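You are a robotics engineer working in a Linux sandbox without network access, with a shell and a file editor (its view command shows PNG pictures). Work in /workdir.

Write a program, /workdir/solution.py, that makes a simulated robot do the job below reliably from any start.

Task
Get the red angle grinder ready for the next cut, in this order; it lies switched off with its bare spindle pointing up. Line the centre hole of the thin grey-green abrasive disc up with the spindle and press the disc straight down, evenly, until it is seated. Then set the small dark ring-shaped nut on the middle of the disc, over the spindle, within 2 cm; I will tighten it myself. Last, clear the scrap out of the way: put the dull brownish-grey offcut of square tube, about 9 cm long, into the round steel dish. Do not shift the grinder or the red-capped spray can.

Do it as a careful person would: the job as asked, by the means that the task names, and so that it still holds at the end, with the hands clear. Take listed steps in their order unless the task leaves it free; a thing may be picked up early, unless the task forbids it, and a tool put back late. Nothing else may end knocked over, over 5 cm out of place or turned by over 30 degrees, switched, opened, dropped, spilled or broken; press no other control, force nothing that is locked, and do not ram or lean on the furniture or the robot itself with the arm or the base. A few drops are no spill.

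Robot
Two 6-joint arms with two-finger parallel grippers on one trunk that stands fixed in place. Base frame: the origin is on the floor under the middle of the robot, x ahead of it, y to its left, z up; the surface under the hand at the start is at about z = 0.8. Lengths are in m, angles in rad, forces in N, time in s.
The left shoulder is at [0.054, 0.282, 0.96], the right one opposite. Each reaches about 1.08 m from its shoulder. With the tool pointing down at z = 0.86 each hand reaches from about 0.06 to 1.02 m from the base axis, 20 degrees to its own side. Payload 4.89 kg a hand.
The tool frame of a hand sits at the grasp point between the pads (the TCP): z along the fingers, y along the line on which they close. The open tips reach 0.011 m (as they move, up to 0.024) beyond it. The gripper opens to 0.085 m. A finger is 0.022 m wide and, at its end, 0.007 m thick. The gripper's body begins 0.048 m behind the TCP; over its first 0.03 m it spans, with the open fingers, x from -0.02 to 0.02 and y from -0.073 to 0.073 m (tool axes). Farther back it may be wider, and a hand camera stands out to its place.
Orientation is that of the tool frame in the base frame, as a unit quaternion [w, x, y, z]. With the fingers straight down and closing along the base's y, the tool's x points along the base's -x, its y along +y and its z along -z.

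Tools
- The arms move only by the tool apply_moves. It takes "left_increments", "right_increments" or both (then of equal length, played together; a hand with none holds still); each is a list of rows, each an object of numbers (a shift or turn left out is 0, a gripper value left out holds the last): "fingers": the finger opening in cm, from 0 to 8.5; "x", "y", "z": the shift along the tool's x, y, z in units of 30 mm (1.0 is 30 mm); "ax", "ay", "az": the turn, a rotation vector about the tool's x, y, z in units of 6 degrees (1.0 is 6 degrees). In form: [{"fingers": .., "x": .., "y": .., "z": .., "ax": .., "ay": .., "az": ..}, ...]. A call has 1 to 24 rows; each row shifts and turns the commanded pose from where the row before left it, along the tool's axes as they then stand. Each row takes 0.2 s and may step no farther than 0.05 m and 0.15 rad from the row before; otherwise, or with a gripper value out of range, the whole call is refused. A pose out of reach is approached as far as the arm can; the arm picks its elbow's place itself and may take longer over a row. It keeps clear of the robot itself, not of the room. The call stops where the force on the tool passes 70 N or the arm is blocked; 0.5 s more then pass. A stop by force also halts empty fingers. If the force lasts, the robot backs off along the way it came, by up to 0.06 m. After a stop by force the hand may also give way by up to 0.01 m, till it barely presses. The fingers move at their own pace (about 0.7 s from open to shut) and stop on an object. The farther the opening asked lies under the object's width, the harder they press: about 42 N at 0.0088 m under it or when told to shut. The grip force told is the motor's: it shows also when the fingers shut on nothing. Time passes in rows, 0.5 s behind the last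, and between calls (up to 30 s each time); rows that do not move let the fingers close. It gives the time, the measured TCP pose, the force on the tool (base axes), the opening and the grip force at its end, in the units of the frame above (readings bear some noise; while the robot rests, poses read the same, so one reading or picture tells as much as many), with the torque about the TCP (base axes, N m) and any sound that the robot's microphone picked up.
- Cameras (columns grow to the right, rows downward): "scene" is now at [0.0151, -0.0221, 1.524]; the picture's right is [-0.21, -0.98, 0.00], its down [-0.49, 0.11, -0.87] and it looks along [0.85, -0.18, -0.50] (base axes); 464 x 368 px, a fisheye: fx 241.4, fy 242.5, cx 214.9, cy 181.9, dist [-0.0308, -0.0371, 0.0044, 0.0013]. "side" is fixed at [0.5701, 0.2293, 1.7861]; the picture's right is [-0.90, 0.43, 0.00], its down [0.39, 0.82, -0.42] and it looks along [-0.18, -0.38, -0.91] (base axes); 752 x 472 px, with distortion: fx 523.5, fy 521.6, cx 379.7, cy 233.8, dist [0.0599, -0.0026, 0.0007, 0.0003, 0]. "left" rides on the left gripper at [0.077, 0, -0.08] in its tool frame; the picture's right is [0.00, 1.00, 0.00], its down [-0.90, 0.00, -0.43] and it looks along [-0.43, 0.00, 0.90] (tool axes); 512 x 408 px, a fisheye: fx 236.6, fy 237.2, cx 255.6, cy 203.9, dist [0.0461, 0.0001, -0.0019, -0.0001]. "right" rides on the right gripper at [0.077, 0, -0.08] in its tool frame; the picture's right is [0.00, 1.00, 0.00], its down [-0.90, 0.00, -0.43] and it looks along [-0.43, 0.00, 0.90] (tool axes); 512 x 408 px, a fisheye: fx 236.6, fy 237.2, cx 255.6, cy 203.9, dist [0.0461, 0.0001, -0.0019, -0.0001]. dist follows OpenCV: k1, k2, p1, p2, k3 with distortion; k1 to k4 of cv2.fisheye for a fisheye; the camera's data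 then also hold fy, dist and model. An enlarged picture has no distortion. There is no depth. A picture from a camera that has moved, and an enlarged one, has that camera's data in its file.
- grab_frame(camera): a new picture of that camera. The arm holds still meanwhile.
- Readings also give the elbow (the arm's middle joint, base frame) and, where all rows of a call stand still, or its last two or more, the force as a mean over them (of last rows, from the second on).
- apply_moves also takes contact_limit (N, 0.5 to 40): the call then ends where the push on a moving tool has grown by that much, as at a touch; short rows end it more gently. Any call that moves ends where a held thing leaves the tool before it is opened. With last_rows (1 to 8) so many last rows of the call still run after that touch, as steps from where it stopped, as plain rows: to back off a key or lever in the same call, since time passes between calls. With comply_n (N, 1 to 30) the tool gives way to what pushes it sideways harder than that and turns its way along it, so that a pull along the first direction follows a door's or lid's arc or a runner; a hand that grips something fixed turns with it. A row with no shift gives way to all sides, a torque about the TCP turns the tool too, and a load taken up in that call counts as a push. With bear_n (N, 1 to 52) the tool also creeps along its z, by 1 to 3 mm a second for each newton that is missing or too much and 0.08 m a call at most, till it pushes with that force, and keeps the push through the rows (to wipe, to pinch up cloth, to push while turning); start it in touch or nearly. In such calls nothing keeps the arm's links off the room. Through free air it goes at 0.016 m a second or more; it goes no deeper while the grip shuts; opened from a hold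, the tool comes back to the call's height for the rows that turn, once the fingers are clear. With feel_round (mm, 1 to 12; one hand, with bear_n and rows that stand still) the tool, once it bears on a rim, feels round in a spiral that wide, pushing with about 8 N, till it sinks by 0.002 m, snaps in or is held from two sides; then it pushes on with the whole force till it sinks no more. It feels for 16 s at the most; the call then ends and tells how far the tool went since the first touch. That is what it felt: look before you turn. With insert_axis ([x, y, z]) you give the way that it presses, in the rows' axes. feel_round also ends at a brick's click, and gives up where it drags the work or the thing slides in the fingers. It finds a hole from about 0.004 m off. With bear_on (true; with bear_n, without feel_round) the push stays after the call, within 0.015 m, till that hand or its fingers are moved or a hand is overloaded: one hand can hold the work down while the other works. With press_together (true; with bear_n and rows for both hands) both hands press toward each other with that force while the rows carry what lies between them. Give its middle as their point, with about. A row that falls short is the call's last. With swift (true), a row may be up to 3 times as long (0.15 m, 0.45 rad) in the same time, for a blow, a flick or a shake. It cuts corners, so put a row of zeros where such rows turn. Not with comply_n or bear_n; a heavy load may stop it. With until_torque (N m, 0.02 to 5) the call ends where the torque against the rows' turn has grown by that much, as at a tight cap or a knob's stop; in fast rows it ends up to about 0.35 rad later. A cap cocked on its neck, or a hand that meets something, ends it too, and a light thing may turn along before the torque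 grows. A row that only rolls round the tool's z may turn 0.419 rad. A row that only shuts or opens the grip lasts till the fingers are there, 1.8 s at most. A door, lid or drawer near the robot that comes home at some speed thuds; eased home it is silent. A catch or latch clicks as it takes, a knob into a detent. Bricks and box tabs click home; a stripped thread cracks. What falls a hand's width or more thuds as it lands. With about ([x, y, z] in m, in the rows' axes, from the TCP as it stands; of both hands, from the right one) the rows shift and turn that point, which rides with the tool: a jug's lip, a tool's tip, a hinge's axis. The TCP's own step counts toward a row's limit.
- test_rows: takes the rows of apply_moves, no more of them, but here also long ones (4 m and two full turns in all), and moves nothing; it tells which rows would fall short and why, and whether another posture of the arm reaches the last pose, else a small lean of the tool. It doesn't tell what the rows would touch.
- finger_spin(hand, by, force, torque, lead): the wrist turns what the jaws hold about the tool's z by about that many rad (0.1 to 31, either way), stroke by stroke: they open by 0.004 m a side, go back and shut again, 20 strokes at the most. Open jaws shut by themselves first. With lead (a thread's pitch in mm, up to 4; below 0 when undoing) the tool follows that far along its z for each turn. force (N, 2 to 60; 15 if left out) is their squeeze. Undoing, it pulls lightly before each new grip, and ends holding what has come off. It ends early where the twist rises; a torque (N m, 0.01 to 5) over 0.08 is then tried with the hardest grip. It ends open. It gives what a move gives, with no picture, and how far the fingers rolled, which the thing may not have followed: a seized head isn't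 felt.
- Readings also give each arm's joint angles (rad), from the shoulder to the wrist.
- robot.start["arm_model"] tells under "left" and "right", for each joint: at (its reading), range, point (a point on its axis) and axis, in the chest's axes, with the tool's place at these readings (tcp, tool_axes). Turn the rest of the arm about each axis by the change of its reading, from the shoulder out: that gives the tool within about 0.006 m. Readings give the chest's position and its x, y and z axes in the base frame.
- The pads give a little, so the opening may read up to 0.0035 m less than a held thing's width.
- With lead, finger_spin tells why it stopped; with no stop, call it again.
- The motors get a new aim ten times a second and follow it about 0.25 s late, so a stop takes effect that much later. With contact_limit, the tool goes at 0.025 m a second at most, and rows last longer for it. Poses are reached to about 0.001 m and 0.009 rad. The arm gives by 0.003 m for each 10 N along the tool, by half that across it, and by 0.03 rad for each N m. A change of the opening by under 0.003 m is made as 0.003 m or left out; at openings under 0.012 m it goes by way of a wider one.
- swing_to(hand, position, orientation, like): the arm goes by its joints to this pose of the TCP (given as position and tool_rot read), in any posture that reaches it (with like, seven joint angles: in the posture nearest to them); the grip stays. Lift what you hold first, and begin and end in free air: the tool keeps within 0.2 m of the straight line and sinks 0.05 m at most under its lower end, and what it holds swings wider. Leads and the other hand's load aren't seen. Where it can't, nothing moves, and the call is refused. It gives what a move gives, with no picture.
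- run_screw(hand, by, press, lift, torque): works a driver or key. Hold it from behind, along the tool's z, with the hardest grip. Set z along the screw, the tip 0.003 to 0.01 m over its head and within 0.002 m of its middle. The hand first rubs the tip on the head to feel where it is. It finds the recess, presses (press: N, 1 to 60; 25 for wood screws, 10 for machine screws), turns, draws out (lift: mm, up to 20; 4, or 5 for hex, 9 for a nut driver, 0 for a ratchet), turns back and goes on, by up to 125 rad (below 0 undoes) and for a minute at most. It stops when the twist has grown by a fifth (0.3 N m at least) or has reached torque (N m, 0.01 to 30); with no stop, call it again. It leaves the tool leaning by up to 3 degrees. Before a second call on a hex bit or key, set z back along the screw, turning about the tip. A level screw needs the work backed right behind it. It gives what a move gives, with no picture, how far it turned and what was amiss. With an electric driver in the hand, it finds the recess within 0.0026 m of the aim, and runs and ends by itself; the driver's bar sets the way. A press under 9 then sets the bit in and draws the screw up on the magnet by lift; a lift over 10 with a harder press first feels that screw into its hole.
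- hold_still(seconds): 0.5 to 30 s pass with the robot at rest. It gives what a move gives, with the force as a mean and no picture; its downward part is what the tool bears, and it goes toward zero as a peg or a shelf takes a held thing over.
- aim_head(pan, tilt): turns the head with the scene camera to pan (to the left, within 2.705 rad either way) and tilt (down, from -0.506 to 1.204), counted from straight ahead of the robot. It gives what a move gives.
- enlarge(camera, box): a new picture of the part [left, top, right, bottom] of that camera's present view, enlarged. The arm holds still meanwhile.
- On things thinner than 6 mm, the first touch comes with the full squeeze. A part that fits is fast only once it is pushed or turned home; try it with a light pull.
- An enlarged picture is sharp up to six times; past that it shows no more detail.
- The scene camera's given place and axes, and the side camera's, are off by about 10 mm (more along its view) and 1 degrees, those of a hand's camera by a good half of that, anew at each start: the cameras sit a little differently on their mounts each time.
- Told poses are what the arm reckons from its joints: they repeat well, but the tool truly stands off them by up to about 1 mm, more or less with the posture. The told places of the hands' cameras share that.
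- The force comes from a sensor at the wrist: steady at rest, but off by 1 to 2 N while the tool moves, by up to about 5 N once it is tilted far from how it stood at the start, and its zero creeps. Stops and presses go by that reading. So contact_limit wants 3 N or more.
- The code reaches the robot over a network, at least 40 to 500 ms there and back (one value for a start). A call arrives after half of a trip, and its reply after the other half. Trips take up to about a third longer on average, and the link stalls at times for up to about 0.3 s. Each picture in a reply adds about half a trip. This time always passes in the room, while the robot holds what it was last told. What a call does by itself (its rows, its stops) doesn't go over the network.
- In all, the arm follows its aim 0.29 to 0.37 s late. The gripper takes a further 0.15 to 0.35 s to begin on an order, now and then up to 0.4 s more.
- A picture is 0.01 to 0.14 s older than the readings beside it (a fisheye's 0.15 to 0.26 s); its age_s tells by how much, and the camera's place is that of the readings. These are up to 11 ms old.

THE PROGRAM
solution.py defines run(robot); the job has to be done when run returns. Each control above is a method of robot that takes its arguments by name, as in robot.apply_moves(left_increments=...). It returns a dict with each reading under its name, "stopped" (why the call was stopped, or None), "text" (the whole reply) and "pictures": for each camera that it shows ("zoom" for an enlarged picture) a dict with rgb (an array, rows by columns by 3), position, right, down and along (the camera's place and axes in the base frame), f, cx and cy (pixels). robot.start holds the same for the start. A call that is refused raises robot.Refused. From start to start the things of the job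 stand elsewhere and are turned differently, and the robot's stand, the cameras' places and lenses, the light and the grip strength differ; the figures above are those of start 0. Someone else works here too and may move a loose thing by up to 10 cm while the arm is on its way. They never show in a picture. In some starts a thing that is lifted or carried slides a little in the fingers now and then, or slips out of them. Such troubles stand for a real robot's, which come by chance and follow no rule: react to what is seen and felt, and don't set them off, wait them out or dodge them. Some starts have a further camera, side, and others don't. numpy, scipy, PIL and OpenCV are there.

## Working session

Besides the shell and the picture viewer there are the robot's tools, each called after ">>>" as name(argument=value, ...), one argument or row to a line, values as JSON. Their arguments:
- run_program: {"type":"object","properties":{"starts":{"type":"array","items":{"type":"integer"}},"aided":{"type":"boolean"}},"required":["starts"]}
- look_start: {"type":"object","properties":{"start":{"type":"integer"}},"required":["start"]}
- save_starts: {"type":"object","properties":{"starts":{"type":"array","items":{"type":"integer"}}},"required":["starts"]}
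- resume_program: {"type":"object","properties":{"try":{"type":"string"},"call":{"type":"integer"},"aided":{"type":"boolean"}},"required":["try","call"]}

Start 0 reads:
t: 0.0
left_position: [0.6099, 0.2633, 1.1395]
left_tool_rot: [0.0, 0.0, 1.0, 0.0]
left_contact_force: [0.0, 0.0, 0.0]
left_torque: [0.0, 0.0, 0.0]
left_opening: 0.0853
left_grasp_force: 0.1
left_joint angles: [0.042, 0.15, 0.0, 1.417, 1.567, 1.571, 0.04]
left_elbow: [0.1239, 0.4101, 1.38]
right_position: [0.5114, -0.2292, 1.1911]
right_tool_rot: [-0.001, 0.001, 1.0, 0.001]
right_contact_force: [0.0, 0.0, 0.0]
right_torque: [0.0, 0.0, 0.0]
right_opening: 0.0853
right_grasp_force: 0.0
right_joint angles: [0.122, -0.04, 0.0, 1.487, 1.443, 1.569, 0.124]
right_elbow: [0.0418, -0.4149, 1.385]
chest position: [-0.0001, 0.0001, 0.9599]
chest axes: [[1.0, 0.0, 0.0], [0.0, 1.0, 0.0], [0.0, 0.0, 1.0]]
head pan, tilt: [-0.215, 0.525]
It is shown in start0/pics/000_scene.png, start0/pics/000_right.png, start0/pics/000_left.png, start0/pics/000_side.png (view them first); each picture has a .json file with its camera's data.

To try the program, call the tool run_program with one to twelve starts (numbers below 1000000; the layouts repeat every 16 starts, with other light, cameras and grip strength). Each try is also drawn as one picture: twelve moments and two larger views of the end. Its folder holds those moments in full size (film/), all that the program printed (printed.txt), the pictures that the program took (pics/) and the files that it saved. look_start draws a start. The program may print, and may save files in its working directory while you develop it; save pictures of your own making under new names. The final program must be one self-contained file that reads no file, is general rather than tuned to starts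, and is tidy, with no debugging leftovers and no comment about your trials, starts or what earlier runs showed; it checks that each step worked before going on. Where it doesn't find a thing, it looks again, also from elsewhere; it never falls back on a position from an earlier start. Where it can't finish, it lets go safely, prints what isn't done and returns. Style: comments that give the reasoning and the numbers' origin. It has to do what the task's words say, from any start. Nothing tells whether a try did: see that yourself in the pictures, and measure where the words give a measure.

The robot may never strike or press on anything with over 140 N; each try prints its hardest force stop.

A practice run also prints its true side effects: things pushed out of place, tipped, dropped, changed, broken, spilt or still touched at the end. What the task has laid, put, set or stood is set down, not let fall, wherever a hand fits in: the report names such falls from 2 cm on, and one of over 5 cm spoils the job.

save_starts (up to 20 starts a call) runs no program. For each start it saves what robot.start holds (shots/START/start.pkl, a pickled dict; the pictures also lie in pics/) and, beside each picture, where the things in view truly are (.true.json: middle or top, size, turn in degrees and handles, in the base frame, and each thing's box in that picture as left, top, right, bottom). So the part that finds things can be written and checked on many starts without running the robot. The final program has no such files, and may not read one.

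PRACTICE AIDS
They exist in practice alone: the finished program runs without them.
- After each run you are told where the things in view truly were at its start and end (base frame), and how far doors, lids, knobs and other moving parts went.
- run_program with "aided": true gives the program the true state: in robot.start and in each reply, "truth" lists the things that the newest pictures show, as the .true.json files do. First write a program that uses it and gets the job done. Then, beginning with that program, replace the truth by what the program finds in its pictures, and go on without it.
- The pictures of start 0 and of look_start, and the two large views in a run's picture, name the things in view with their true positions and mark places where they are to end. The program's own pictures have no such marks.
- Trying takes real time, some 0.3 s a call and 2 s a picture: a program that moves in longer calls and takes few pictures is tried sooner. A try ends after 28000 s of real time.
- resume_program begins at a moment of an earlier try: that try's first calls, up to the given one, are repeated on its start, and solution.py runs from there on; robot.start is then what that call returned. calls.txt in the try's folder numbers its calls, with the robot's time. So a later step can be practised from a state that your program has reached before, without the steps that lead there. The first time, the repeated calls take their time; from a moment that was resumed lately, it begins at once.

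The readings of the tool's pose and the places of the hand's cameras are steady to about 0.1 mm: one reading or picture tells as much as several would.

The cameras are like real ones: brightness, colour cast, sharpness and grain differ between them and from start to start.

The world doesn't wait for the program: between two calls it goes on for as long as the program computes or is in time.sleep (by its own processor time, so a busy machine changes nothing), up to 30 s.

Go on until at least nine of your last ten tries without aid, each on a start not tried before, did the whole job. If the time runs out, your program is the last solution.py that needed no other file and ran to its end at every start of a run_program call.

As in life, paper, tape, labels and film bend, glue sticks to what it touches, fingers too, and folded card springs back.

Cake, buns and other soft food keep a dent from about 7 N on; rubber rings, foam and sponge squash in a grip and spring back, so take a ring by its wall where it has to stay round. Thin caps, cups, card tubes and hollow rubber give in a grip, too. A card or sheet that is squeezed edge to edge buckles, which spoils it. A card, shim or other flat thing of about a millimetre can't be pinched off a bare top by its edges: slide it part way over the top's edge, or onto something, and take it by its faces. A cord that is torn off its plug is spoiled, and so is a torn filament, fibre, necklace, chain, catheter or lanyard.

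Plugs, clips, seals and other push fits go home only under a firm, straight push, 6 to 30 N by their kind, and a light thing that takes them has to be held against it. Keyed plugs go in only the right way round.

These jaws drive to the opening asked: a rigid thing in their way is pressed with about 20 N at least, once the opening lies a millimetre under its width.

```bash
cd /workdir; ls -laR . | head -50; cat start0/pics/*.json; nproc; free -g; python3 -V
```

```text
.:
total 16
drwxr-xr-x  4 agent agent 4096 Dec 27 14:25 .
drwxr-xr-x 22 root  root  4096 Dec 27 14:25 ..
drwxr-xr-x  2 agent agent 4096 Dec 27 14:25 pics
drwxr-xr-x  3 agent agent 4096 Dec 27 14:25 start0

./pics:
total 8
drwxr-xr-x 2 agent agent 4096 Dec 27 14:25 .
drwxr-xr-x 4 agent agent 4096 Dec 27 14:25 ..

./start0:
total 12
drwxr-xr-x 3 agent agent 4096 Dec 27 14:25 .
drwxr-xr-x 4 agent agent 4096 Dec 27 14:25 ..
drwxr-xr-x 2 agent agent 4096 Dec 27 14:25 pics

./start0/pics:
total 1540
drwxr-xr-x 2 agent agent   4096 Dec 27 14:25 .
drwxr-xr-x 3 agent agent   4096 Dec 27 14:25 ..
-rw-r--r-- 1 agent agent    271 Jan  1  1970 000_left.json
-rw-r--r-- 1 agent agent 342168 Jan  1  1970 000_left.png
-rw-r--r-- 1 agent agent    268 Jan  1  1970 000_right.json
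-rw-r--r-- 1 agent agent 354396 Jan  1  1970 000_right.png
-rw-r--r-- 1 agent agent    275 Jan  1  1970 000_scene.json
-rw-r--r-- 1 agent agent 266208 Jan  1  1970 000_scene.png
-rw-r--r-- 1 agent agent    276 Jan  1  1970 000_side.json
-rw-r--r-- 1 agent agent 581771 Jan  1  1970 000_side.png
{"position": [0.5332, 0.2632, 1.2207], "right": [0.0009, 1.0, 0.0005], "down": [0.9018, -0.001, 0.4321], "along": [0.4321, 0.0002, -0.9018], "f": 236.6, "cx": 255.6, "cy": 203.9, "fy": 237.2, "dist": [0.0461, 0.0001, -0.0019, -0.0001], "model": "fisheye", "age_s": 0.188}{"position": [0.4351, -0.2283, 1.2709], "right": [0.0011, 1.0, 0.001], "down": [0.9029, -0.0013, 0.43], "along": [0.43, 0.0004, -0.9029], "f": 236.6, "cx": 255.6, "cy": 203.9, "fy": 237.2, "dist": [0.0461, 0.0001, -0.0019, -0.0001], "model": "fisheye", "age_s": 0.205}{"position": [0.0151, -0.0221, 1.524], "right": [-0.2135, -0.9769, 0.0], "down": [-0.4898, 0.107, -0.8652], "along": [0.8453, -0.1847, -0.5014], "f": 241.4, "cx": 214.9, "cy": 181.9, "fy": 242.5, "dist": [-0.0308, -0.0371, 0.0044, 0.0013], "model": "fisheye", "age_s": 0.185}{"position": [0.5701, 0.2293, 1.7861], "right": [-0.9029, 0.4299, 0.0], "down": [0.3903, 0.8198, -0.4191], "along": [-0.1802, -0.3784, -0.9079], "f": 523.5, "cx": 379.7, "cy": 233.8, "fy": 521.6, "dist": [0.0599, -0.0026, 0.0007, 0.0003, 0], "model": "radial", "age_s": 0.035}2
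               total        used        free      shared  buff/cache   available
Mem:               3           0           3           0           0           3
Swap:              0           0           0
Python 3.13.15
```

View /workdir/start0/pics/000_scene.png

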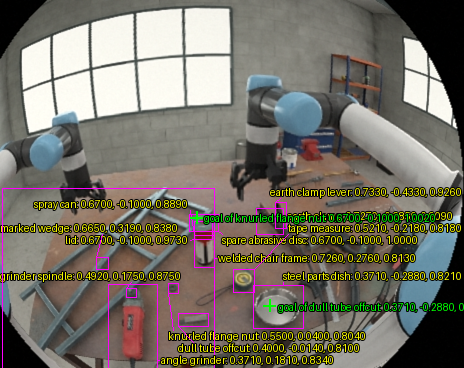

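View /workdir/start0/pics/000_right.png

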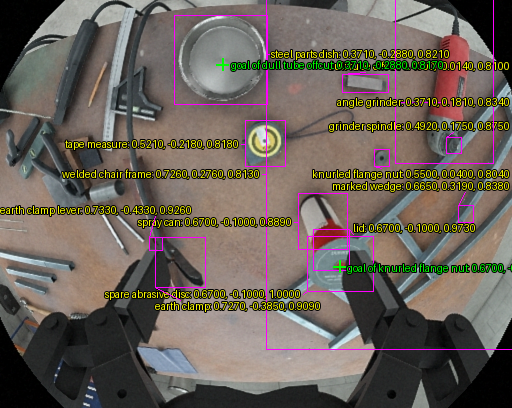

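View /workdir/start0/pics/000_left.png

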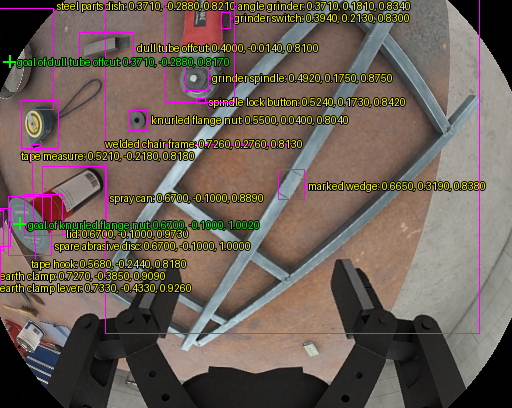

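View /workdir/start0/pics/000_side.png

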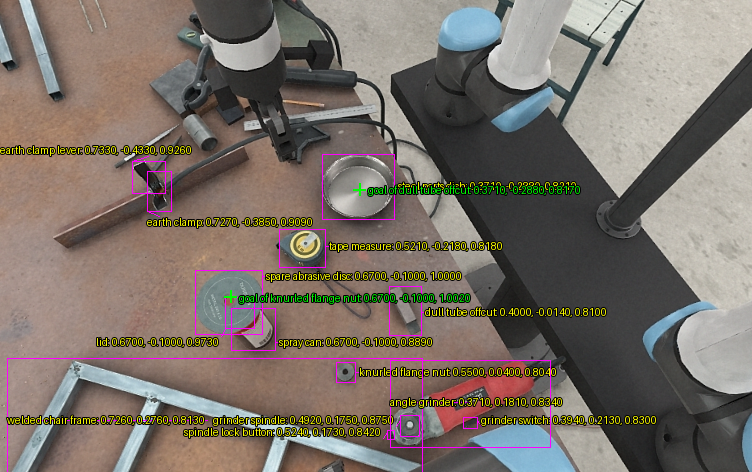

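>>> save_starts(
  starts=[0,1,2,3,4,5,6,7,8,9,10,11,12,13,14,15,16,17,18,19],
)

```text
shots/0: start.pkl, pics/000_scene.true.json, pics/000_right.true.json, pics/000_left.true.json, pics/000_side.true.json
shots/1: start.pkl, pics/000_scene.true.json, pics/000_right.true.json, pics/000_left.true.json, pics/000_side.true.json
shots/2: start.pkl, pics/000_scene.true.json, pics/000_right.true.json, pics/000_left.true.json, pics/000_side.true.json
shots/3: start.pkl, pics/000_scene.true.json, pics/000_right.true.json, pics/000_left.true.json, pics/000_side.true.json
shots/4: start.pkl, pics/000_scene.true.json, pics/000_right.true.json, pics/000_left.true.json, pics/000_side.true.json
shots/5: start.pkl, pics/000_scene.true.json, pics/000_right.true.json, pics/000_left.true.json, pics/000_side.true.json
shots/6: start.pkl, pics/000_scene.true.json, pics/000_right.true.json, pics/000_left.true.json, pics/000_side.true.json
shots/7: start.pkl, pics/000_scene.true.json, pics/000_right.true.json, pics/000_left.true.json, pics/000_side.true.json
shots/8: start.pkl, pics/000_scene.true.json, pics/000_right.true.json, pics/000_left.true.json, pics/000_side.true.json
shots/9: start.pkl, pics/000_scene.true.json, pics/000_right.true.json, pics/000_left.true.json, pics/000_side.true.json
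shots/10: start.pkl, pics/000_scene.true.json, pics/000_right.true.json, pics/000_left.true.json, pics/000_side.true.json
shots/11: start.pkl, pics/000_scene.true.json, pics/000_right.true.json, pics/000_left.true.json, pics/000_side.true.json
shots/12: start.pkl, pics/000_scene.true.json, pics/000_right.true.json, pics/000_left.true.json, pics/000_side.true.json
shots/13: start.pkl, pics/000_scene.true.json, pics/000_right.true.json, pics/000_left.true.json, pics/000_side.true.json
shots/14: start.pkl, pics/000_scene.true.json, pics/000_right.true.json, pics/000_left.true.json, pics/000_side.true.json
shots/15: start.pkl, pics/000_scene.true.json, pics/000_right.true.json, pics/000_left.true.json, pics/000_side.true.json
shots/16: start.pkl, pics/000_scene.true.json, pics/000_right.true.json, pics/000_left.true.json, pics/000_side.true.json
shots/17: start.pkl, pics/000_scene.true.json, pics/000_right.true.json, pics/000_left.true.json, pics/000_side.true.json
shots/18: start.pkl, pics/000_scene.true.json, pics/000_right.true.json, pics/000_left.true.json, pics/000_side.true.json
shots/19: start.pkl, pics/000_scene.true.json, pics/000_right.true.json, pics/000_left.true.json, pics/000_side.true.json
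```

```bash
cd /workdir; ls -R shots/0; cat shots/0/pics/000_side.true.json; echo; python3 -c "
import pickle
s=pickle.load(open('shots/0/start.pkl','rb'))
for k,v in s.items():
    if k=='pictures':
        for c,p in v.items(): print(c,{a:(b if a!='rgb' else b.shape) for a,b in p.items()})
    else: print(k,':',v)
"
```

```text
shots/0:
pics
start.pkl

shots/0/pics:
000_left.json
000_left.png
000_left.true.json
000_right.json
000_right.png
000_right.true.json
000_scene.json
000_scene.png
000_scene.true.json
000_side.json
000_side.png
000_side.true.json
{"time_s": 0.0, "things": [{"name": "grinder spindle", "centre": [0.492, 0.175, 0.875], "moves": "turns", "axis": [0.0, 0.02, 1.0], "pivot": [0.492, 0.175, 0.876], "now": -0.0, "shut_open": [0.0, 360.0], "box": [400, 415, 419, 436]}, {"name": "knurled flange nut", "centre": [0.55, 0.04, 0.804], "size": [0.032, 0.032, 0.008], "yaw": 90.0, "tilt": 0, "foot_top_z": [0.8, 0.807], "box": [336, 362, 355, 382]}, {"name": "spare abrasive disc", "centre": [0.67, -0.1, 1.0], "size": [0.102, 0.102, 0.002], "yaw": 90.0, "tilt": 0, "foot_top_z": [0.999, 1.001], "box": [195, 270, 262, 334]}, {"name": "dull tube offcut", "centre": [0.4, -0.014, 0.81], "size": [0.092, 0.022, 0.02], "yaw": 90.0, "tilt": 0, "foot_top_z": [0.8, 0.82], "box": [389, 286, 421, 335]}, {"name": "steel parts dish", "centre": [0.371, -0.288, 0.821], "size": [0.15, 0.146, 0.042], "yaw": -87.0, "tilt": 0, "foot_top_z": [0.8, 0.842], "box": [322, 154, 394, 219]}, {"name": "lid", "centre": [0.67, -0.1, 0.973], "size": [0.066, 0.066, 0.051], "yaw": 90.0, "tilt": 0, "foot_top_z": [0.947, 0.999], "box": [225, 297, 254, 328]}, {"name": "marked wedge", "centre": [0.665, 0.319, 0.838], "size": [0.047, 0.025, 0.024], "yaw": 152.0, "tilt": 0, "foot_top_z": [0.826, 0.85]},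 {"name": "spindle lock button", "centre": [0.524, 0.173, 0.842], "moves": "slides", "axis": [-1.0, 0.05, 0.0], "now": -0.0, "shut_open": [0.0, 0.004], "box": [387, 430, 394, 439]}, {"name": "welded chair frame", "centre": [0.726, 0.276, 0.813], "size": [0.99, 0.366, 0.027], "yaw": 138.0, "tilt": 0, "foot_top_z": [0.8, 0.827], "box": [7, 358, 422, 481]}, {"name": "tape measure", "centre": [0.521, -0.218, 0.818], "size": [0.081, 0.071, 0.036], "yaw": 113.0, "tilt": 0, "foot_top_z": [0.8, 0.836], "box": [279, 229, 325, 267]}, {"name": "spray can", "centre": [0.67, -0.1, 0.889], "size": [0.066, 0.066, 0.179], "yaw": 90.0, "tilt": 0, "foot_top_z": [0.8, 0.979], "box": [231, 308, 275, 350]}, {"name": "tape hook", "centre": [0.568, -0.244, 0.818], "handles": [[0.57, -0.243, 0.818]], "moves": "slides", "axis": [0.39, -0.92, 0.0], "now": -0.0, "shut_open": [0.0, 1.0]}, {"name": "grinder switch", "centre": [0.394, 0.213, 0.83], "handles": [[0.394, 0.216, 0.83]], "moves": "slides", "axis": [1.0, -0.05, 0.0], "now": 0.0, "shut_open": [0.0, 0.013], "box": [463, 417, 477, 428]}, {"name": "angle grinder", "centre": [0.371, 0.181, 0.834], "size": [0.301, 0.066, 0.069], "yaw": -3.0, "tilt": 1, "foot_top_z": [0.799, 0.87], "box": [390, 360, 550, 447]}, {"name": "earth clamp", "centre": [0.727, -0.385, 0.909], "size": [0.135, 0.022, 0.15], "yaw": 96.0, "tilt": 0, "foot_top_z": [0.834, 0.985], "box": [147, 171, 171, 211]}, {"name": "earth clamp lever", "centre": [0.733, -0.433, 0.926], "handles": [[0.731, -0.415, 0.971]], "moves": "turns", "axis": [-0.99, -0.11, 0.0], "pivot": [0.731, -0.417, 0.909], "now": -0.3, "shut_open": [-4.0, 36.0], "box": [132, 161, 165, 193]}]}
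stopped : None
text : t: 0.0
left_position: [0.6099, 0.2633, 1.1395]
left_tool_rot: [0.0, 0.0, 1.0, 0.0]
left_contact_force: [0.0, 0.0, 0.0]
left_torque: [0.0, 0.0, 0.0]
left_opening: 0.0853
left_grasp_force: 0.1
left_joint angles: [0.042, 0.15, 0.0, 1.417, 1.567, 1.571, 0.04]
left_elbow: [0.1239, 0.4101, 1.38]
right_position: [0.5114, -0.2292, 1.1911]
right_tool_rot: [-0.001, 0.001, 1.0, 0.001]
right_contact_force: [0.0, 0.0, 0.0]
right_torque: [0.0, 0.0, 0.0]
right_opening: 0.0853
right_grasp_force: 0.0
right_joint angles: [0.122, -0.04, 0.0, 1.487, 1.443, 1.569, 0.124]
right_elbow: [0.0418, -0.4149, 1.385]
chest position: [-0.0001, 0.0001, 0.9599]
chest axes: [[1.0, 0.0, 0.0], [0.0, 1.0, 0.0], [0.0, 0.0, 1.0]]
head pan, tilt: [-0.215, 0.525]
t : 0.0
left_position : [0.6099, 0.2633, 1.1395]
left_tool_rot : [0.0, 0.0, 1.0, 0.0]
left_contact_force : [0.0, 0.0, 0.0]
left_torque : [0.0, 0.0, 0.0]
left_opening : 0.0853
left_grasp_force : 0.1
left_joint angles : [0.042, 0.15, 0.0, 1.417, 1.567, 1.571, 0.04]
left_elbow : [0.1239, 0.4101, 1.38]
right_position : [0.5114, -0.2292, 1.1911]
right_tool_rot : [-0.001, 0.001, 1.0, 0.001]
right_contact_force : [0.0, 0.0, 0.0]
right_torque : [0.0, 0.0, 0.0]
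right_opening : 0.0853
right_grasp_force : 0.0
right_joint angles : [0.122, -0.04, 0.0, 1.487, 1.443, 1.569, 0.124]
right_elbow : [0.0418, -0.4149, 1.385]
chest position : [-0.0001, 0.0001, 0.9599]
chest axes : [[1.0, 0.0, 0.0], [0.0, 1.0, 0.0], [0.0, 0.0, 1.0]]
head pan, tilt : [-0.215, 0.525]
scene {'position': array([ 0.0151, -0.0221,  1.524 ]), 'right': array([-0.2135, -0.9769,  0.    ]), 'down': array([-0.4898,  0.107 , -0.8652]), 'along': array([ 0.8453, -0.1847, -0.5014]), 'f': 241.4, 'cx': 214.9, 'cy': 181.9, 'fy': 242.5, 'dist': array([-0.0308, -0.0371,  0.0044,  0.0013]), 'model': 'fisheye', 'age_s': 0.185, 'rgb': (368, 464, 3)}
right {'position': array([ 0.4351, -0.2283,  1.2709]), 'right': array([0.0011, 1.    , 0.001 ]), 'down': array([ 0.9029, -0.0013,  0.43  ]), 'along': array([ 4.300e-01,  4.000e-04, -9.029e-01]), 'f': 236.6, 'cx': 255.6, 'cy': 203.9, 'fy': 237.2, 'dist': array([ 0.0461,  0.0001, -0.0019, -0.0001]), 'model': 'fisheye', 'age_s': 0.205, 'rgb': (408, 512, 3)}
left {'position': array([0.5332, 0.2632, 1.2207]), 'right': array([9.e-04, 1.e+00, 5.e-04]), 'down': array([ 0.9018, -0.001 ,  0.4321]), 'along': array([ 4.321e-01,  2.000e-04, -9.018e-01]), 'f': 236.6, 'cx': 255.6, 'cy': 203.9, 'fy': 237.2, 'dist': array([ 0.0461,  0.0001, -0.0019, -0.0001]), 'model': 'fisheye', 'age_s': 0.188, 'rgb': (408, 512, 3)}
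side {'position': array([0.5701, 0.2293, 1.7861]), 'right': array([-0.9029,  0.4299,  0.    ]), 'down': array([ 0.3903,  0.8198, -0.4191]), 'along': array([-0.1802, -0.3784, -0.9079]), 'f': 523.5, 'cx': 379.7, 'cy': 233.8, 'fy': 521.6, 'dist': array([ 0.0599, -0.0026,  0.0007,  0.0003,  0.    ]), 'model': 'radial', 'age_s': 0.035, 'rgb': (472, 752, 3)}
arm_model : {'left': {'at': [0.04154, 0.1508, 0.0, 1.41668, 1.56783, 1.57149, 0.04084], 'range': [[-2.96706, 2.96706], [-1.65806, 1.95477], [0.0, 0.0], [0.03491, 2.86234], [-1.15192, 4.76475], [-2.96706, 2.96706], [-3.05433, 3.05433]], 'point': [[0.06, 0.42, 0.0], [0.0543, 0.2821, 0.0], [0.0543, 0.2821, 0.0], [0.1235, 0.4104, 0.4202], [0.5152, 0.3941, 0.4215], [0.5099, 0.2672, 0.4215], [0.6098, 0.2631, 0.3215]], 'axis': [[0.0, 0.0, -1.0], [0.0416, 0.9991, 0.0], [0.0, 0.0, 0.0], [0.0416, 0.9991, 0.0], [-0.0416, -0.9991, 0.0], [0.9991, -0.0416, 0.0004], [-0.0004, -0.0006, 1.0]], 'slides': [False, False, False, False, False, False, False], 'tcp': [0.6099, 0.2632, 0.1795], 'tool_axes': [[-1.0, 0.0007, -0.0004], [0.0007, 1.0, 0.0006], [0.0004, 0.0006, -1.0]]}, 'right': {'at': [0.122, -0.04049, 0.0, 1.4865, 1.44426, 1.5694, 0.12322], 'range': [[-2.96706, 2.96706], [-1.65806, 1.95477], [0.0, 0.0], [0.03491, 2.86234], [-1.15192, 4.76475], [-2.96706, 2.96706], [-3.05433, 3.05433]], 'point': [[0.06, -0.42, 0.0], [0.0432, -0.283, 0.0], [0.0432, -0.283, 0.0], [0.042, -0.4152, 0.4246], [0.4281, -0.3678, 0.4735], [0.4126, -0.2417, 0.4735], [0.5117, -0.2295, 0.3733]], 'axis': [[0.0, 0.0, 1.0], [-0.1217, 0.9926, 0.0], [0.0, 0.0, 0.0], [-0.1217, 0.9926, 0.0], [0.1217, -0.9926, 0.0], [-0.9926, -0.1217, 0.0017], [-0.0019, 0.0012, -1.0]], 'slides': [False, False, False, False, False, False, False], 'tcp': [0.5114, -0.2293, 0.2313], 'tool_axes':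 [[-1.0, 0.0011, 0.0019], [0.0011, 1.0, 0.0012], [-0.0019, 0.0012, -1.0]]}}
```

```bash
cd /workdir; cat > summ.py <<'E'
import pickle,json,glob,sys
import numpy as np
def truth(n):
    T={}
    for f in glob.glob(f'shots/{n}/pics/*.true.json'):
        for t in json.load(open(f))['things']: T[t['name']]=t
    return T
if __name__=='__main__':
  for n in map(int,sys.argv[1:]):
    s=pickle.load(open(f'shots/{n}/start.pkl','rb'))
    T=truth(n)
    print(n,list(s['pictures']),'L',s['left_position'],s['left_tool_rot'],'R',s['right_position'],s['right_tool_rot'],s['head pan, tilt'],s['chest position'])
    for k in ['grinder spindle','angle grinder','spare abrasive disc','spray can','knurled flange nut','dull tube offcut','steel parts dish','tape measure','welded chair frame']:
        t=T.get(k)
        if t: print('    ',k,t['centre'],t.get('size'),t.get('yaw'),t.get('tilt'),t.get('foot_top_z'),t.get('axis',''))
        else: print('    ',k,None)
    print('    others',[k for k in T if k not in ['grinder spindle','angle grinder','spare abrasive disc','spray can','knurled flange nut','dull tube offcut','steel parts dish','tape measure','welded chair frame','lid','spindle lock button','tape hook','grinder switch','earth clamp','earth clamp lever','marked wedge']])
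E
python3 summ.py $(seq 0 19)
```

```text
0 ['scene', 'right', 'left', 'side'] L [0.6099, 0.2633, 1.1395] [0.0, 0.0, 1.0, 0.0] R [0.5114, -0.2292, 1.1911] [-0.001, 0.001, 1.0, 0.001] [-0.215, 0.525] [-0.0001, 0.0001, 0.9599]
     grinder spindle [0.492, 0.175, 0.875] None None None None [0.0, 0.02, 1.0]
     angle grinder [0.371, 0.181, 0.834] [0.301, 0.066, 0.069] -3.0 1 [0.799, 0.87] 
     spare abrasive disc [0.67, -0.1, 1.0] [0.102, 0.102, 0.002] 90.0 0 [0.999, 1.001] 
     spray can [0.67, -0.1, 0.889] [0.066, 0.066, 0.179] 90.0 0 [0.8, 0.979] 
     knurled flange nut [0.55, 0.04, 0.804] [0.032, 0.032, 0.008] 90.0 0 [0.8, 0.807] 
     dull tube offcut [0.4, -0.014, 0.81] [0.092, 0.022, 0.02] 90.0 0 [0.8, 0.82] 
     steel parts dish [0.371, -0.288, 0.821] [0.15, 0.146, 0.042] -87.0 0 [0.8, 0.842] 
     tape measure [0.521, -0.218, 0.818] [0.081, 0.071, 0.036] 113.0 0 [0.8, 0.836] 
     welded chair frame [0.726, 0.276, 0.813] [0.99, 0.366, 0.027] 138.0 0 [0.8, 0.827] 
    others []
1 ['scene', 'right', 'left', 'side'] L [0.463, 0.102, 1.2142] [-0.001, 0.0, 1.0, 0.0] R [0.4944, -0.2642, 1.242] [0.0, 0.0, 1.0, 0.0] [-0.527, 0.586] [0.0001, 0.0, 0.9601]
     grinder spindle [0.492, 0.125, 0.875] None None None None [0.0, 0.02, 1.0]
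     angle grinder [0.371, 0.131, 0.834] [0.301, 0.066, 0.069] -3.0 1 [0.799, 0.87] 
     spare abrasive disc [0.67, -0.15, 1.0] [0.102, 0.102, 0.002] 90.0 0 [0.999, 1.001] 
     spray can [0.67, -0.15, 0.889] [0.066, 0.066, 0.179] 90.0 0 [0.8, 0.979] 
     knurled flange nut [0.55, -0.01, 0.804] [0.032, 0.032, 0.008] 90.0 0 [0.8, 0.807] 
     dull tube offcut [0.4, -0.064, 0.81] [0.092, 0.022, 0.02] 90.0 0 [0.8, 0.82] 
     steel parts dish [0.38, -0.25, 0.821] [0.15, 0.146, 0.042] 90.0 0 [0.8, 0.842] 
     tape measure [0.521, -0.268, 0.818] [0.081, 0.071, 0.036] 113.0 0 [0.8, 0.836] 
     welded chair frame None
    others []
2 ['scene', 'right', 'left', 'side'] L [0.4335, 0.1923, 1.2453] [0.0, 0.0, 1.0, 0.0] R [0.555, -0.231, 1.187] [0.0, 0.0, 1.0, 0.0] [-0.339, 0.63] [-0.0, 0.0001, 0.9599]
     grinder spindle [0.542, 0.175, 0.875] None None None None [0.0, 0.02, 1.0]
     angle grinder [0.421, 0.181, 0.834] [0.301, 0.066, 0.069] -3.0 1 [0.799, 0.87] 
     spare abrasive disc [0.72, -0.1, 1.0] [0.102, 0.102, 0.002] 90.0 0 [0.999, 1.001] 
     spray can [0.72, -0.1, 0.889] [0.066, 0.066, 0.179] 90.0 0 [0.8, 0.979] 
     knurled flange nut [0.6, 0.04, 0.804] [0.032, 0.032, 0.008] 90.0 0 [0.8, 0.807] 
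     dull tube offcut [0.45, -0.014, 0.81] [0.092, 0.022, 0.02] 90.0 0 [0.8, 0.82] 
     steel parts dish [0.43, -0.2, 0.821] [0.15, 0.146, 0.042] 90.0 0 [0.8, 0.842] 
     tape measure [0.571, -0.218, 0.818] [0.081, 0.071, 0.036] 113.0 0 [0.8, 0.836] 
     welded chair frame None
    others ['tape lock', 'wrist strap']
3 ['scene', 'right', 'left', 'side'] L [0.5226, 0.2027, 1.1519] [0.0, 0.0, 1.0, 0.0] R [0.5317, -0.1737, 1.1411] [0.0, -0.002, 1.0, 0.0] [-0.504, 1.152] [0.0001, 0.0001, 0.9602]
     grinder spindle [0.492, 0.175, 0.875] None None None None [0.0, 0.02, 1.0]
     angle grinder [0.371, 0.181, 0.834] [0.301, 0.066, 0.069] -3.0 1 [0.799, 0.87] 
     spare abrasive disc [0.67, -0.1, 1.0] [0.102, 0.102, 0.002] 90.0 0 [0.999, 1.001] 
     spray can [0.67, -0.1, 0.889] [0.066, 0.066, 0.179] 90.0 0 [0.8, 0.979] 
     knurled flange nut [0.55, 0.04, 0.804] [0.032, 0.032, 0.008] 90.0 0 [0.8, 0.807] 
     dull tube offcut [0.4, -0.014, 0.81] [0.092, 0.022, 0.02] 90.0 0 [0.8, 0.82] 
     steel parts dish [0.38, -0.2, 0.821] [0.15, 0.146, 0.042] 90.0 0 [0.8, 0.842] 
     tape measure [0.521, -0.218, 0.818] [0.081, 0.071, 0.036] 113.0 0 [0.8, 0.836] 
     welded chair frame [0.726, 0.276, 0.813] [0.99, 0.366, 0.027] 138.0 0 [0.8, 0.827] 
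    others ['wrist strap']
4 ['scene', 'right', 'left', 'side'] L [0.5694, 0.1892, 1.1632] [0.0, 0.0, 1.0, 0.0] R [0.6287, -0.3193, 1.1432] [0.0, 0.0, 1.0, 0.0] [-0.164, 0.969] [-0.0002, -0.0, 0.9599]
     grinder spindle [0.443, 0.176, 0.874] None None None None [0.01, 0.02, 1.0]
     angle grinder None
     spare abrasive disc [0.62, -0.1, 1.0] [0.102, 0.102, 0.002] 90.0 0 [0.999, 1.001] 
     spray can [0.62, -0.1, 0.889] [0.066, 0.066, 0.179] 90.0 0 [0.8, 0.979] 
     knurled flange nut [0.5, 0.04, 0.804] [0.032, 0.032, 0.008] 90.0 0 [0.8, 0.807] 
     dull tube offcut [0.35, -0.014, 0.81] [0.092, 0.022, 0.02] 90.0 0 [0.8, 0.82] 
     steel parts dish [0.33, -0.2, 0.821] [0.15, 0.146, 0.042] 90.0 0 [0.8, 0.842] 
     tape measure [0.471, -0.218, 0.818] [0.081, 0.071, 0.036] 113.0 0 [0.8, 0.836] 
     welded chair frame [0.676, 0.276, 0.813] [0.99, 0.366, 0.027] 138.0 0 [0.8, 0.827] 
    others ['tape lock', 'rusty angle iron']
5 ['scene', 'right', 'left', 'side'] L [0.5185, 0.2133, 1.1557] [0.0, -0.001, 1.0, 0.0] R [0.4479, -0.1553, 1.2418] [0.0, 0.0, 1.0, 0.0] [-0.445, 0.908] [0.0001, -0.0001, 0.96]
     grinder spindle [0.542, 0.176, 0.875] None None None None [0.0, 0.02, 1.0]
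     angle grinder [0.421, 0.181, 0.834] [0.301, 0.066, 0.069] -3.0 1 [0.799, 0.87] 
     spare abrasive disc [0.72, -0.1, 1.0] [0.102, 0.102, 0.002] 90.0 0 [0.999, 1.001] 
     spray can None
     knurled flange nut [0.6, 0.04, 0.804] [0.032, 0.032, 0.008] 90.0 0 [0.8, 0.807] 
     dull tube offcut [0.45, -0.014, 0.81] [0.092, 0.022, 0.02] 90.0 0 [0.8, 0.82] 
     steel parts dish [0.43, -0.2, 0.821] [0.15, 0.146, 0.042] 90.0 0 [0.8, 0.842] 
     tape measure [0.571, -0.218, 0.818] [0.081, 0.071, 0.036] 113.0 0 [0.8, 0.836] 
     welded chair frame None
    others []
6 ['scene', 'right', 'left', 'side'] L [0.5282, 0.1871, 1.1645] [0.0, 0.0, 1.0, 0.0] R [0.49, -0.2715, 1.1614] [0.0, 0.0, 1.0, 0.0] [-0.606, 1.044] [-0.0001, 0.0001, 0.9601]
     grinder spindle [0.492, 0.175, 0.875] None None None None [0.0, 0.02, 1.0]
     angle grinder [0.371, 0.181, 0.834] [0.301, 0.066, 0.069] -3.0 1 [0.799, 0.87] 
     spare abrasive disc [0.67, -0.1, 1.0] [0.102, 0.102, 0.002] 90.0 0 [0.999, 1.001] 
     spray can [0.67, -0.1, 0.889] [0.066, 0.066, 0.179] 90.0 0 [0.8, 0.979] 
     knurled flange nut [0.55, 0.04, 0.804] [0.032, 0.032, 0.008] 90.0 0 [0.8, 0.807] 
     dull tube offcut [0.4, -0.014, 0.81] [0.092, 0.022, 0.02] 90.0 0 [0.8, 0.82] 
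     steel parts dish [0.38, -0.2, 0.821] [0.15, 0.146, 0.042] 90.0 0 [0.8, 0.842] 
     tape measure [0.521, -0.218, 0.818] [0.081, 0.071, 0.036] 113.0 0 [0.8, 0.836] 
     welded chair frame None
    others ['wrist strap', 'combination square', 'rule lock nut']
7 ['scene', 'right', 'left', 'side'] L [0.4246, 0.2116, 1.2416] [0.001, 0.0, 1.0, 0.0] R [0.5287, -0.1855, 1.162] [0.0, 0.0, 1.0, 0.0] [-0.426, 0.712] [-0.0001, -0.0001, 0.9599]
     grinder spindle [0.443, 0.176, 0.874] None None None None [0.01, 0.02, 1.0]
     angle grinder [0.321, 0.181, 0.835] [0.301, 0.066, 0.069] -3.0 1 [0.799, 0.871] 
     spare abrasive disc [0.62, -0.1, 1.0] [0.102, 0.102, 0.002] 90.0 0 [0.999, 1.001] 
     spray can [0.62, -0.1, 0.889] [0.066, 0.066, 0.179] 90.0 0 [0.8, 0.979] 
     knurled flange nut [0.5, 0.04, 0.804] [0.032, 0.032, 0.008] 90.0 0 [0.8, 0.807] 
     dull tube offcut [0.35, -0.014, 0.81] [0.092, 0.022, 0.02] 90.0 0 [0.8, 0.82] 
     steel parts dish [0.33, -0.2, 0.821] [0.15, 0.146, 0.042] 90.0 0 [0.8, 0.842] 
     tape measure [0.471, -0.218, 0.818] [0.081, 0.071, 0.036] 113.0 0 [0.8, 0.836] 
     welded chair frame None
    others ['wrist strap']
8 ['scene', 'right', 'left', 'side'] L [0.4982, 0.2568, 1.2111] [0.0, -0.001, 1.0, 0.0] R [0.4292, -0.2016, 1.2348] [0.0, 0.0, 1.0, 0.0] [0.311, 0.794] [0.0001, 0.0001, 0.9602]
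     grinder spindle [0.542, 0.176, 0.875] None None None None [0.0, 0.02, 1.0]
     angle grinder [0.421, 0.181, 0.834] [0.301, 0.066, 0.069] -3.0 1 [0.799, 0.87] 
     spare abrasive disc [0.72, -0.1, 1.0] [0.102, 0.102, 0.002] 90.0 0 [0.999, 1.001] 
     spray can None
     knurled flange nut [0.6, 0.04, 0.804] [0.032, 0.032, 0.008] 90.0 0 [0.8, 0.807] 
     dull tube offcut [0.45, -0.014, 0.81] [0.092, 0.022, 0.02] 90.0 0 [0.8, 0.82] 
     steel parts dish [0.43, -0.2, 0.821] [0.15, 0.146, 0.042] 90.0 0 [0.8, 0.842] 
     tape measure [0.571, -0.218, 0.818] [0.081, 0.071, 0.036] 113.0 0 [0.8, 0.836] 
     welded chair frame None
    others []
9 ['scene', 'right', 'left', 'side'] L [0.4501, 0.1499, 1.2332] [0.0, 0.001, 1.0, 0.0] R [0.5326, -0.1728, 1.1497] [0.0, 0.0, 1.0, 0.001] [-0.339, 0.831] [0.0002, -0.0, 0.96]
     grinder spindle [0.492, 0.175, 0.875] None None None None [0.0, 0.02, 1.0]
     angle grinder [0.371, 0.181, 0.834] [0.301, 0.066, 0.069] -3.0 1 [0.799, 0.87] 
     spare abrasive disc [0.67, -0.1, 1.0] [0.102, 0.102, 0.002] 90.0 0 [0.999, 1.001] 
     spray can [0.67, -0.1, 0.889] [0.066, 0.066, 0.179] 90.0 0 [0.8, 0.979] 
     knurled flange nut [0.55, 0.04, 0.804] [0.032, 0.032, 0.008] 90.0 0 [0.8, 0.807] 
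     dull tube offcut [0.4, -0.014, 0.81] [0.092, 0.022, 0.02] 90.0 0 [0.8, 0.82] 
     steel parts dish [0.38, -0.2, 0.821] [0.15, 0.146, 0.042] 90.0 0 [0.8, 0.842] 
     tape measure [0.521, -0.218, 0.818] [0.081, 0.071, 0.036] 113.0 0 [0.8, 0.836] 
     welded chair frame None
    others ['wrist strap']
10 ['scene', 'right', 'left', 'side'] L [0.5229, 0.202, 1.2071] [0.0, 0.0, 1.0, 0.0] R [0.5708, -0.2769, 1.1449] [0.0, 0.0, 1.0, 0.0] [-0.019, 1.171] [-0.0, -0.0001, 0.9601]
     grinder spindle [0.443, 0.176, 0.874] None None None None [0.01, 0.02, 1.0]
     angle grinder [0.321, 0.181, 0.835] [0.301, 0.066, 0.069] -3.0 1 [0.799, 0.871] 
     spare abrasive disc [0.62, -0.1, 1.0] [0.102, 0.102, 0.002] 90.0 0 [0.999, 1.001] 
     spray can [0.62, -0.1, 0.889] [0.066, 0.066, 0.179] 90.0 0 [0.8, 0.979] 
     knurled flange nut [0.5, 0.04, 0.804] [0.032, 0.032, 0.008] 90.0 0 [0.8, 0.807] 
     dull tube offcut [0.35, -0.014, 0.81] [0.092, 0.022, 0.02] 90.0 0 [0.8, 0.82] 
     steel parts dish [0.33, -0.2, 0.821] [0.15, 0.146, 0.042] 90.0 0 [0.8, 0.842] 
     tape measure [0.471, -0.218, 0.818] [0.081, 0.071, 0.036] 113.0 0 [0.8, 0.836] 
     welded chair frame None
    others ['tape lock', 'rusty angle iron', 'wrist strap']
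11 ['scene', 'right', 'left', 'side'] L [0.5605, 0.2627, 1.1924] [0.0, 0.0, 1.0, 0.0] R [0.5181, -0.213, 1.1459] [0.0, -0.002, 1.0, 0.0] [0.232, 0.691] [0.0001, -0.0001, 0.96]
     grinder spindle [0.492, 0.175, 0.875] None None None None [0.0, 0.02, 1.0]
     angle grinder [0.371, 0.181, 0.834] [0.301, 0.066, 0.069] -3.0 1 [0.799, 0.87] 
     spare abrasive disc [0.67, -0.1, 1.0] [0.102, 0.102, 0.002] 90.0 0 [0.999, 1.001] 
     spray can [0.67, -0.1, 0.889] [0.066, 0.066, 0.179] 90.0 0 [0.8, 0.979] 
     knurled flange nut [0.55, 0.04, 0.804] [0.032, 0.032, 0.008] 90.0 0 [0.8, 0.807] 
     dull tube offcut [0.4, -0.014, 0.81] [0.092, 0.022, 0.02] 90.0 0 [0.8, 0.82] 
     steel parts dish [0.38, -0.2, 0.821] [0.15, 0.146, 0.042] 90.0 0 [0.8, 0.842] 
     tape measure [0.521, -0.218, 0.818] [0.081, 0.071, 0.036] 113.0 0 [0.8, 0.836] 
     welded chair frame [0.726, 0.276, 0.813] [0.99, 0.366, 0.027] 138.0 0 [0.8, 0.827] 
    others ['wrist strap', 'combination square']
12 ['scene', 'right', 'left', 'side'] L [0.5172, 0.2167, 1.1985] [0.0, 0.0, 1.0, 0.0] R [0.5197, -0.2104, 1.1922] [0.0, 0.0, 1.0, 0.0] [-0.068, 0.949] [0.0001, 0.0002, 0.9599]
     grinder spindle [0.443, 0.176, 0.874] None None None None [0.01, 0.02, 1.0]
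     angle grinder [0.321, 0.181, 0.835] [0.301, 0.066, 0.069] -3.0 1 [0.799, 0.871] 
     spare abrasive disc [0.62, -0.1, 1.0] [0.102, 0.102, 0.002] 90.0 0 [0.999, 1.001] 
     spray can [0.62, -0.1, 0.889] [0.066, 0.066, 0.179] 90.0 0 [0.8, 0.979] 
     knurled flange nut [0.5, 0.04, 0.804] [0.032, 0.032, 0.008] 90.0 0 [0.8, 0.807] 
     dull tube offcut [0.35, -0.014, 0.81] [0.092, 0.022, 0.02] 90.0 0 [0.8, 0.82] 
     steel parts dish [0.33, -0.2, 0.821] [0.15, 0.146, 0.042] 90.0 0 [0.8, 0.842] 
     tape measure [0.471, -0.218, 0.818] [0.081, 0.071, 0.036] 113.0 0 [0.8, 0.836] 
     welded chair frame [0.676, 0.276, 0.813] [0.99, 0.366, 0.027] 138.0 0 [0.8, 0.827] 
    others ['wrist strap']
13 ['scene', 'right', 'left', 'side'] L [0.5258, 0.1944, 1.1984] [0.0, 0.0, 1.0, 0.0] R [0.5701, -0.1903, 1.1616] [0.0, 0.0, 1.0, 0.0] [-0.606, 1.178] [-0.0003, -0.0002, 0.96]
     grinder spindle [0.492, 0.175, 0.875] None None None None [0.0, 0.02, 1.0]
     angle grinder [0.371, 0.181, 0.834] [0.301, 0.066, 0.069] -3.0 1 [0.799, 0.87] 
     spare abrasive disc [0.67, -0.1, 1.0] [0.102, 0.102, 0.002] 90.0 0 [0.999, 1.001] 
     spray can [0.67, -0.1, 0.889] [0.066, 0.066, 0.179] 90.0 0 [0.8, 0.979] 
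     knurled flange nut [0.55, 0.04, 0.804] [0.032, 0.032, 0.008] 90.0 0 [0.8, 0.807] 
     dull tube offcut [0.4, -0.014, 0.81] [0.092, 0.022, 0.02] 90.0 0 [0.8, 0.82] 
     steel parts dish [0.38, -0.2, 0.821] [0.15, 0.146, 0.042] 90.0 0 [0.8, 0.842] 
     tape measure [0.521, -0.218, 0.818] [0.081, 0.071, 0.036] 113.0 0 [0.8, 0.836] 
     welded chair frame None
    others ['wrist strap']
14 ['scene', 'right', 'left', 'side'] L [0.5439, 0.2887, 1.1769] [0.0, -0.001, 1.0, -0.001] R [0.5119, -0.2277, 1.189] [0.0, 0.0, 1.0, 0.0] [0.086, 0.658] [-0.0003, -0.0, 0.9599]
     grinder spindle [0.443, 0.176, 0.874] None None None None [0.01, 0.02, 1.0]
     angle grinder None
     spare abrasive disc [0.62, -0.1, 1.0] [0.102, 0.102, 0.002] 90.0 0 [0.999, 1.001] 
     spray can [0.62, -0.1, 0.889] [0.066, 0.066, 0.179] 90.0 0 [0.8, 0.979] 
     knurled flange nut [0.5, 0.04, 0.804] [0.032, 0.032, 0.008] 90.0 0 [0.8, 0.807] 
     dull tube offcut [0.35, -0.014, 0.81] [0.092, 0.022, 0.02] 90.0 0 [0.8, 0.82] 
     steel parts dish [0.33, -0.2, 0.821] [0.15, 0.146, 0.042] 90.0 0 [0.8, 0.842] 
     tape measure [0.471, -0.218, 0.818] [0.081, 0.071, 0.036] 113.0 0 [0.8, 0.836] 
     welded chair frame [0.676, 0.276, 0.813] [0.99, 0.366, 0.027] 138.0 0 [0.8, 0.827] 
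    others ['wrist strap']
15 ['scene', 'right', 'left', 'side'] L [0.4539, 0.1368, 1.2321] [0.0, 0.0, 1.0, 0.0] R [0.4943, -0.2646, 1.2123] [0.0, 0.0, 1.0, -0.001] [-0.38, 0.656] [-0.0003, -0.0, 0.9601]
     grinder spindle [0.443, 0.176, 0.874] None None None None [0.01, 0.02, 1.0]
     angle grinder [0.321, 0.181, 0.835] [0.301, 0.066, 0.069] -3.0 1 [0.799, 0.871] 
     spare abrasive disc [0.62, -0.1, 1.0] [0.102, 0.102, 0.002] 90.0 0 [0.999, 1.001] 
     spray can [0.62, -0.1, 0.889] [0.066, 0.066, 0.179] 90.0 0 [0.8, 0.979] 
     knurled flange nut [0.5, 0.04, 0.804] [0.032, 0.032, 0.008] 90.0 0 [0.8, 0.807] 
     dull tube offcut [0.35, -0.014, 0.81] [0.092, 0.022, 0.02] 90.0 0 [0.8, 0.82] 
     steel parts dish [0.33, -0.2, 0.821] [0.15, 0.146, 0.042] 90.0 0 [0.8, 0.842] 
     tape measure [0.471, -0.218, 0.818] [0.081, 0.071, 0.036] 113.0 0 [0.8, 0.836] 
     welded chair frame None
    others ['tape lock', 'wrist strap']
16 ['scene', 'right', 'left', 'side'] L [0.6047, 0.228, 1.1472] [0.0, -0.001, 1.0, 0.0] R [0.5283, -0.3012, 1.1475] [0.0, -0.001, 1.0, 0.0] [0.131, 0.552] [0.0001, -0.0001, 0.9601]
     grinder spindle [0.492, 0.176, 0.875] None None None None [0.0, 0.02, 1.0]
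     angle grinder None
     spare abrasive disc [0.67, -0.1, 1.0] [0.102, 0.102, 0.002] 90.0 0 [0.999, 1.001] 
     spray can [0.67, -0.1, 0.889] [0.066, 0.066, 0.179] 90.0 0 [0.8, 0.979] 
     knurled flange nut [0.55, 0.04, 0.804] [0.032, 0.032, 0.008] 90.0 0 [0.8, 0.807] 
     dull tube offcut [0.4, -0.014, 0.81] [0.092, 0.022, 0.02] 90.0 0 [0.8, 0.82] 
     steel parts dish [0.371, -0.288, 0.821] [0.15, 0.146, 0.042] -87.0 0 [0.8, 0.842] 
     tape measure [0.521, -0.218, 0.818] [0.081, 0.071, 0.036] 113.0 0 [0.8, 0.836] 
     welded chair frame [0.726, 0.276, 0.813] [0.99, 0.366, 0.027] 138.0 0 [0.8, 0.827] 
    others ['tape lock']
17 ['scene', 'right', 'left', 'side'] L [0.4448, 0.1643, 1.2142] [0.0, 0.001, 1.0, 0.0] R [0.4638, -0.3162, 1.2411] [0.0, 0.0, 1.0, -0.001] [-0.054, 1.14] [-0.0, 0.0001, 0.96]
     grinder spindle [0.492, 0.125, 0.875] None None None None [0.0, 0.02, 1.0]
     angle grinder [0.371, 0.131, 0.834] [0.301, 0.066, 0.069] -3.0 1 [0.799, 0.87] 
     spare abrasive disc [0.67, -0.15, 1.0] [0.102, 0.102, 0.002] 90.0 0 [0.999, 1.001] 
     spray can [0.67, -0.15, 0.889] [0.066, 0.066, 0.179] 90.0 0 [0.8, 0.979] 
     knurled flange nut [0.55, -0.01, 0.804] [0.032, 0.032, 0.008] 90.0 0 [0.8, 0.807] 
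     dull tube offcut [0.4, -0.064, 0.81] [0.092, 0.022, 0.02] 90.0 0 [0.8, 0.82] 
     steel parts dish [0.38, -0.25, 0.821] [0.15, 0.146, 0.042] 90.0 0 [0.8, 0.842] 
     tape measure [0.521, -0.268, 0.818] [0.081, 0.071, 0.036] 113.0 0 [0.8, 0.836] 
     welded chair frame None
    others []
18 ['scene', 'right', 'left', 'side'] L [0.5253, 0.1959, 1.1595] [0.001, 0.0, 1.0, 0.0] R [0.4466, -0.16, 1.2152] [0.001, 0.0, 1.0, 0.0] [-0.593, 0.976] [0.0001, -0.0001, 0.9601]
     grinder spindle [0.542, 0.175, 0.875] None None None None [0.0, 0.02, 1.0]
     angle grinder [0.421, 0.181, 0.834] [0.301, 0.066, 0.069] -3.0 1 [0.799, 0.87] 
     spare abrasive disc [0.72, -0.1, 1.0] [0.102, 0.102, 0.002] 90.0 0 [0.999, 1.001] 
     spray can [0.72, -0.1, 0.889] [0.066, 0.066, 0.179] 90.0 0 [0.8, 0.979] 
     knurled flange nut [0.6, 0.04, 0.804] [0.032, 0.032, 0.008] 90.0 0 [0.8, 0.807] 
     dull tube offcut [0.45, -0.014, 0.81] [0.092, 0.022, 0.02] 90.0 0 [0.8, 0.82] 
     steel parts dish [0.43, -0.2, 0.821] [0.15, 0.146, 0.042] 90.0 0 [0.8, 0.842] 
     tape measure [0.571, -0.218, 0.818] [0.081, 0.071, 0.036] 113.0 0 [0.8, 0.836] 
     welded chair frame None
    others ['wrist strap', 'tape lock']
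19 ['scene', 'right', 'left', 'side'] L [0.4384, 0.1802, 1.2227] [0.001, 0.0, 1.0, -0.001] R [0.5254, -0.1969, 1.185] [0.001, 0.0, 1.0, -0.001] [0.361, 0.691] [-0.0001, -0.0001, 0.96]
     grinder spindle [0.492, 0.175, 0.875] None None None None [0.0, 0.02, 1.0]
     angle grinder [0.371, 0.181, 0.834] [0.301, 0.066, 0.069] -3.0 1 [0.799, 0.87] 
     spare abrasive disc [0.67, -0.1, 1.0] [0.102, 0.102, 0.002] 90.0 0 [0.999, 1.001] 
     spray can [0.67, -0.1, 0.889] [0.066, 0.066, 0.179] 90.0 0 [0.8, 0.979] 
     knurled flange nut [0.55, 0.04, 0.804] [0.032, 0.032, 0.008] 90.0 0 [0.8, 0.807] 
     dull tube offcut [0.4, -0.014, 0.81] [0.092, 0.022, 0.02] 90.0 0 [0.8, 0.82] 
     steel parts dish [0.38, -0.2, 0.821] [0.15, 0.146, 0.042] 90.0 0 [0.8, 0.842] 
     tape measure [0.521, -0.218, 0.818] [0.081, 0.071, 0.036] 113.0 0 [0.8, 0.836] 
     welded chair frame None
    others ['tape lock', 'wrist strap']
```

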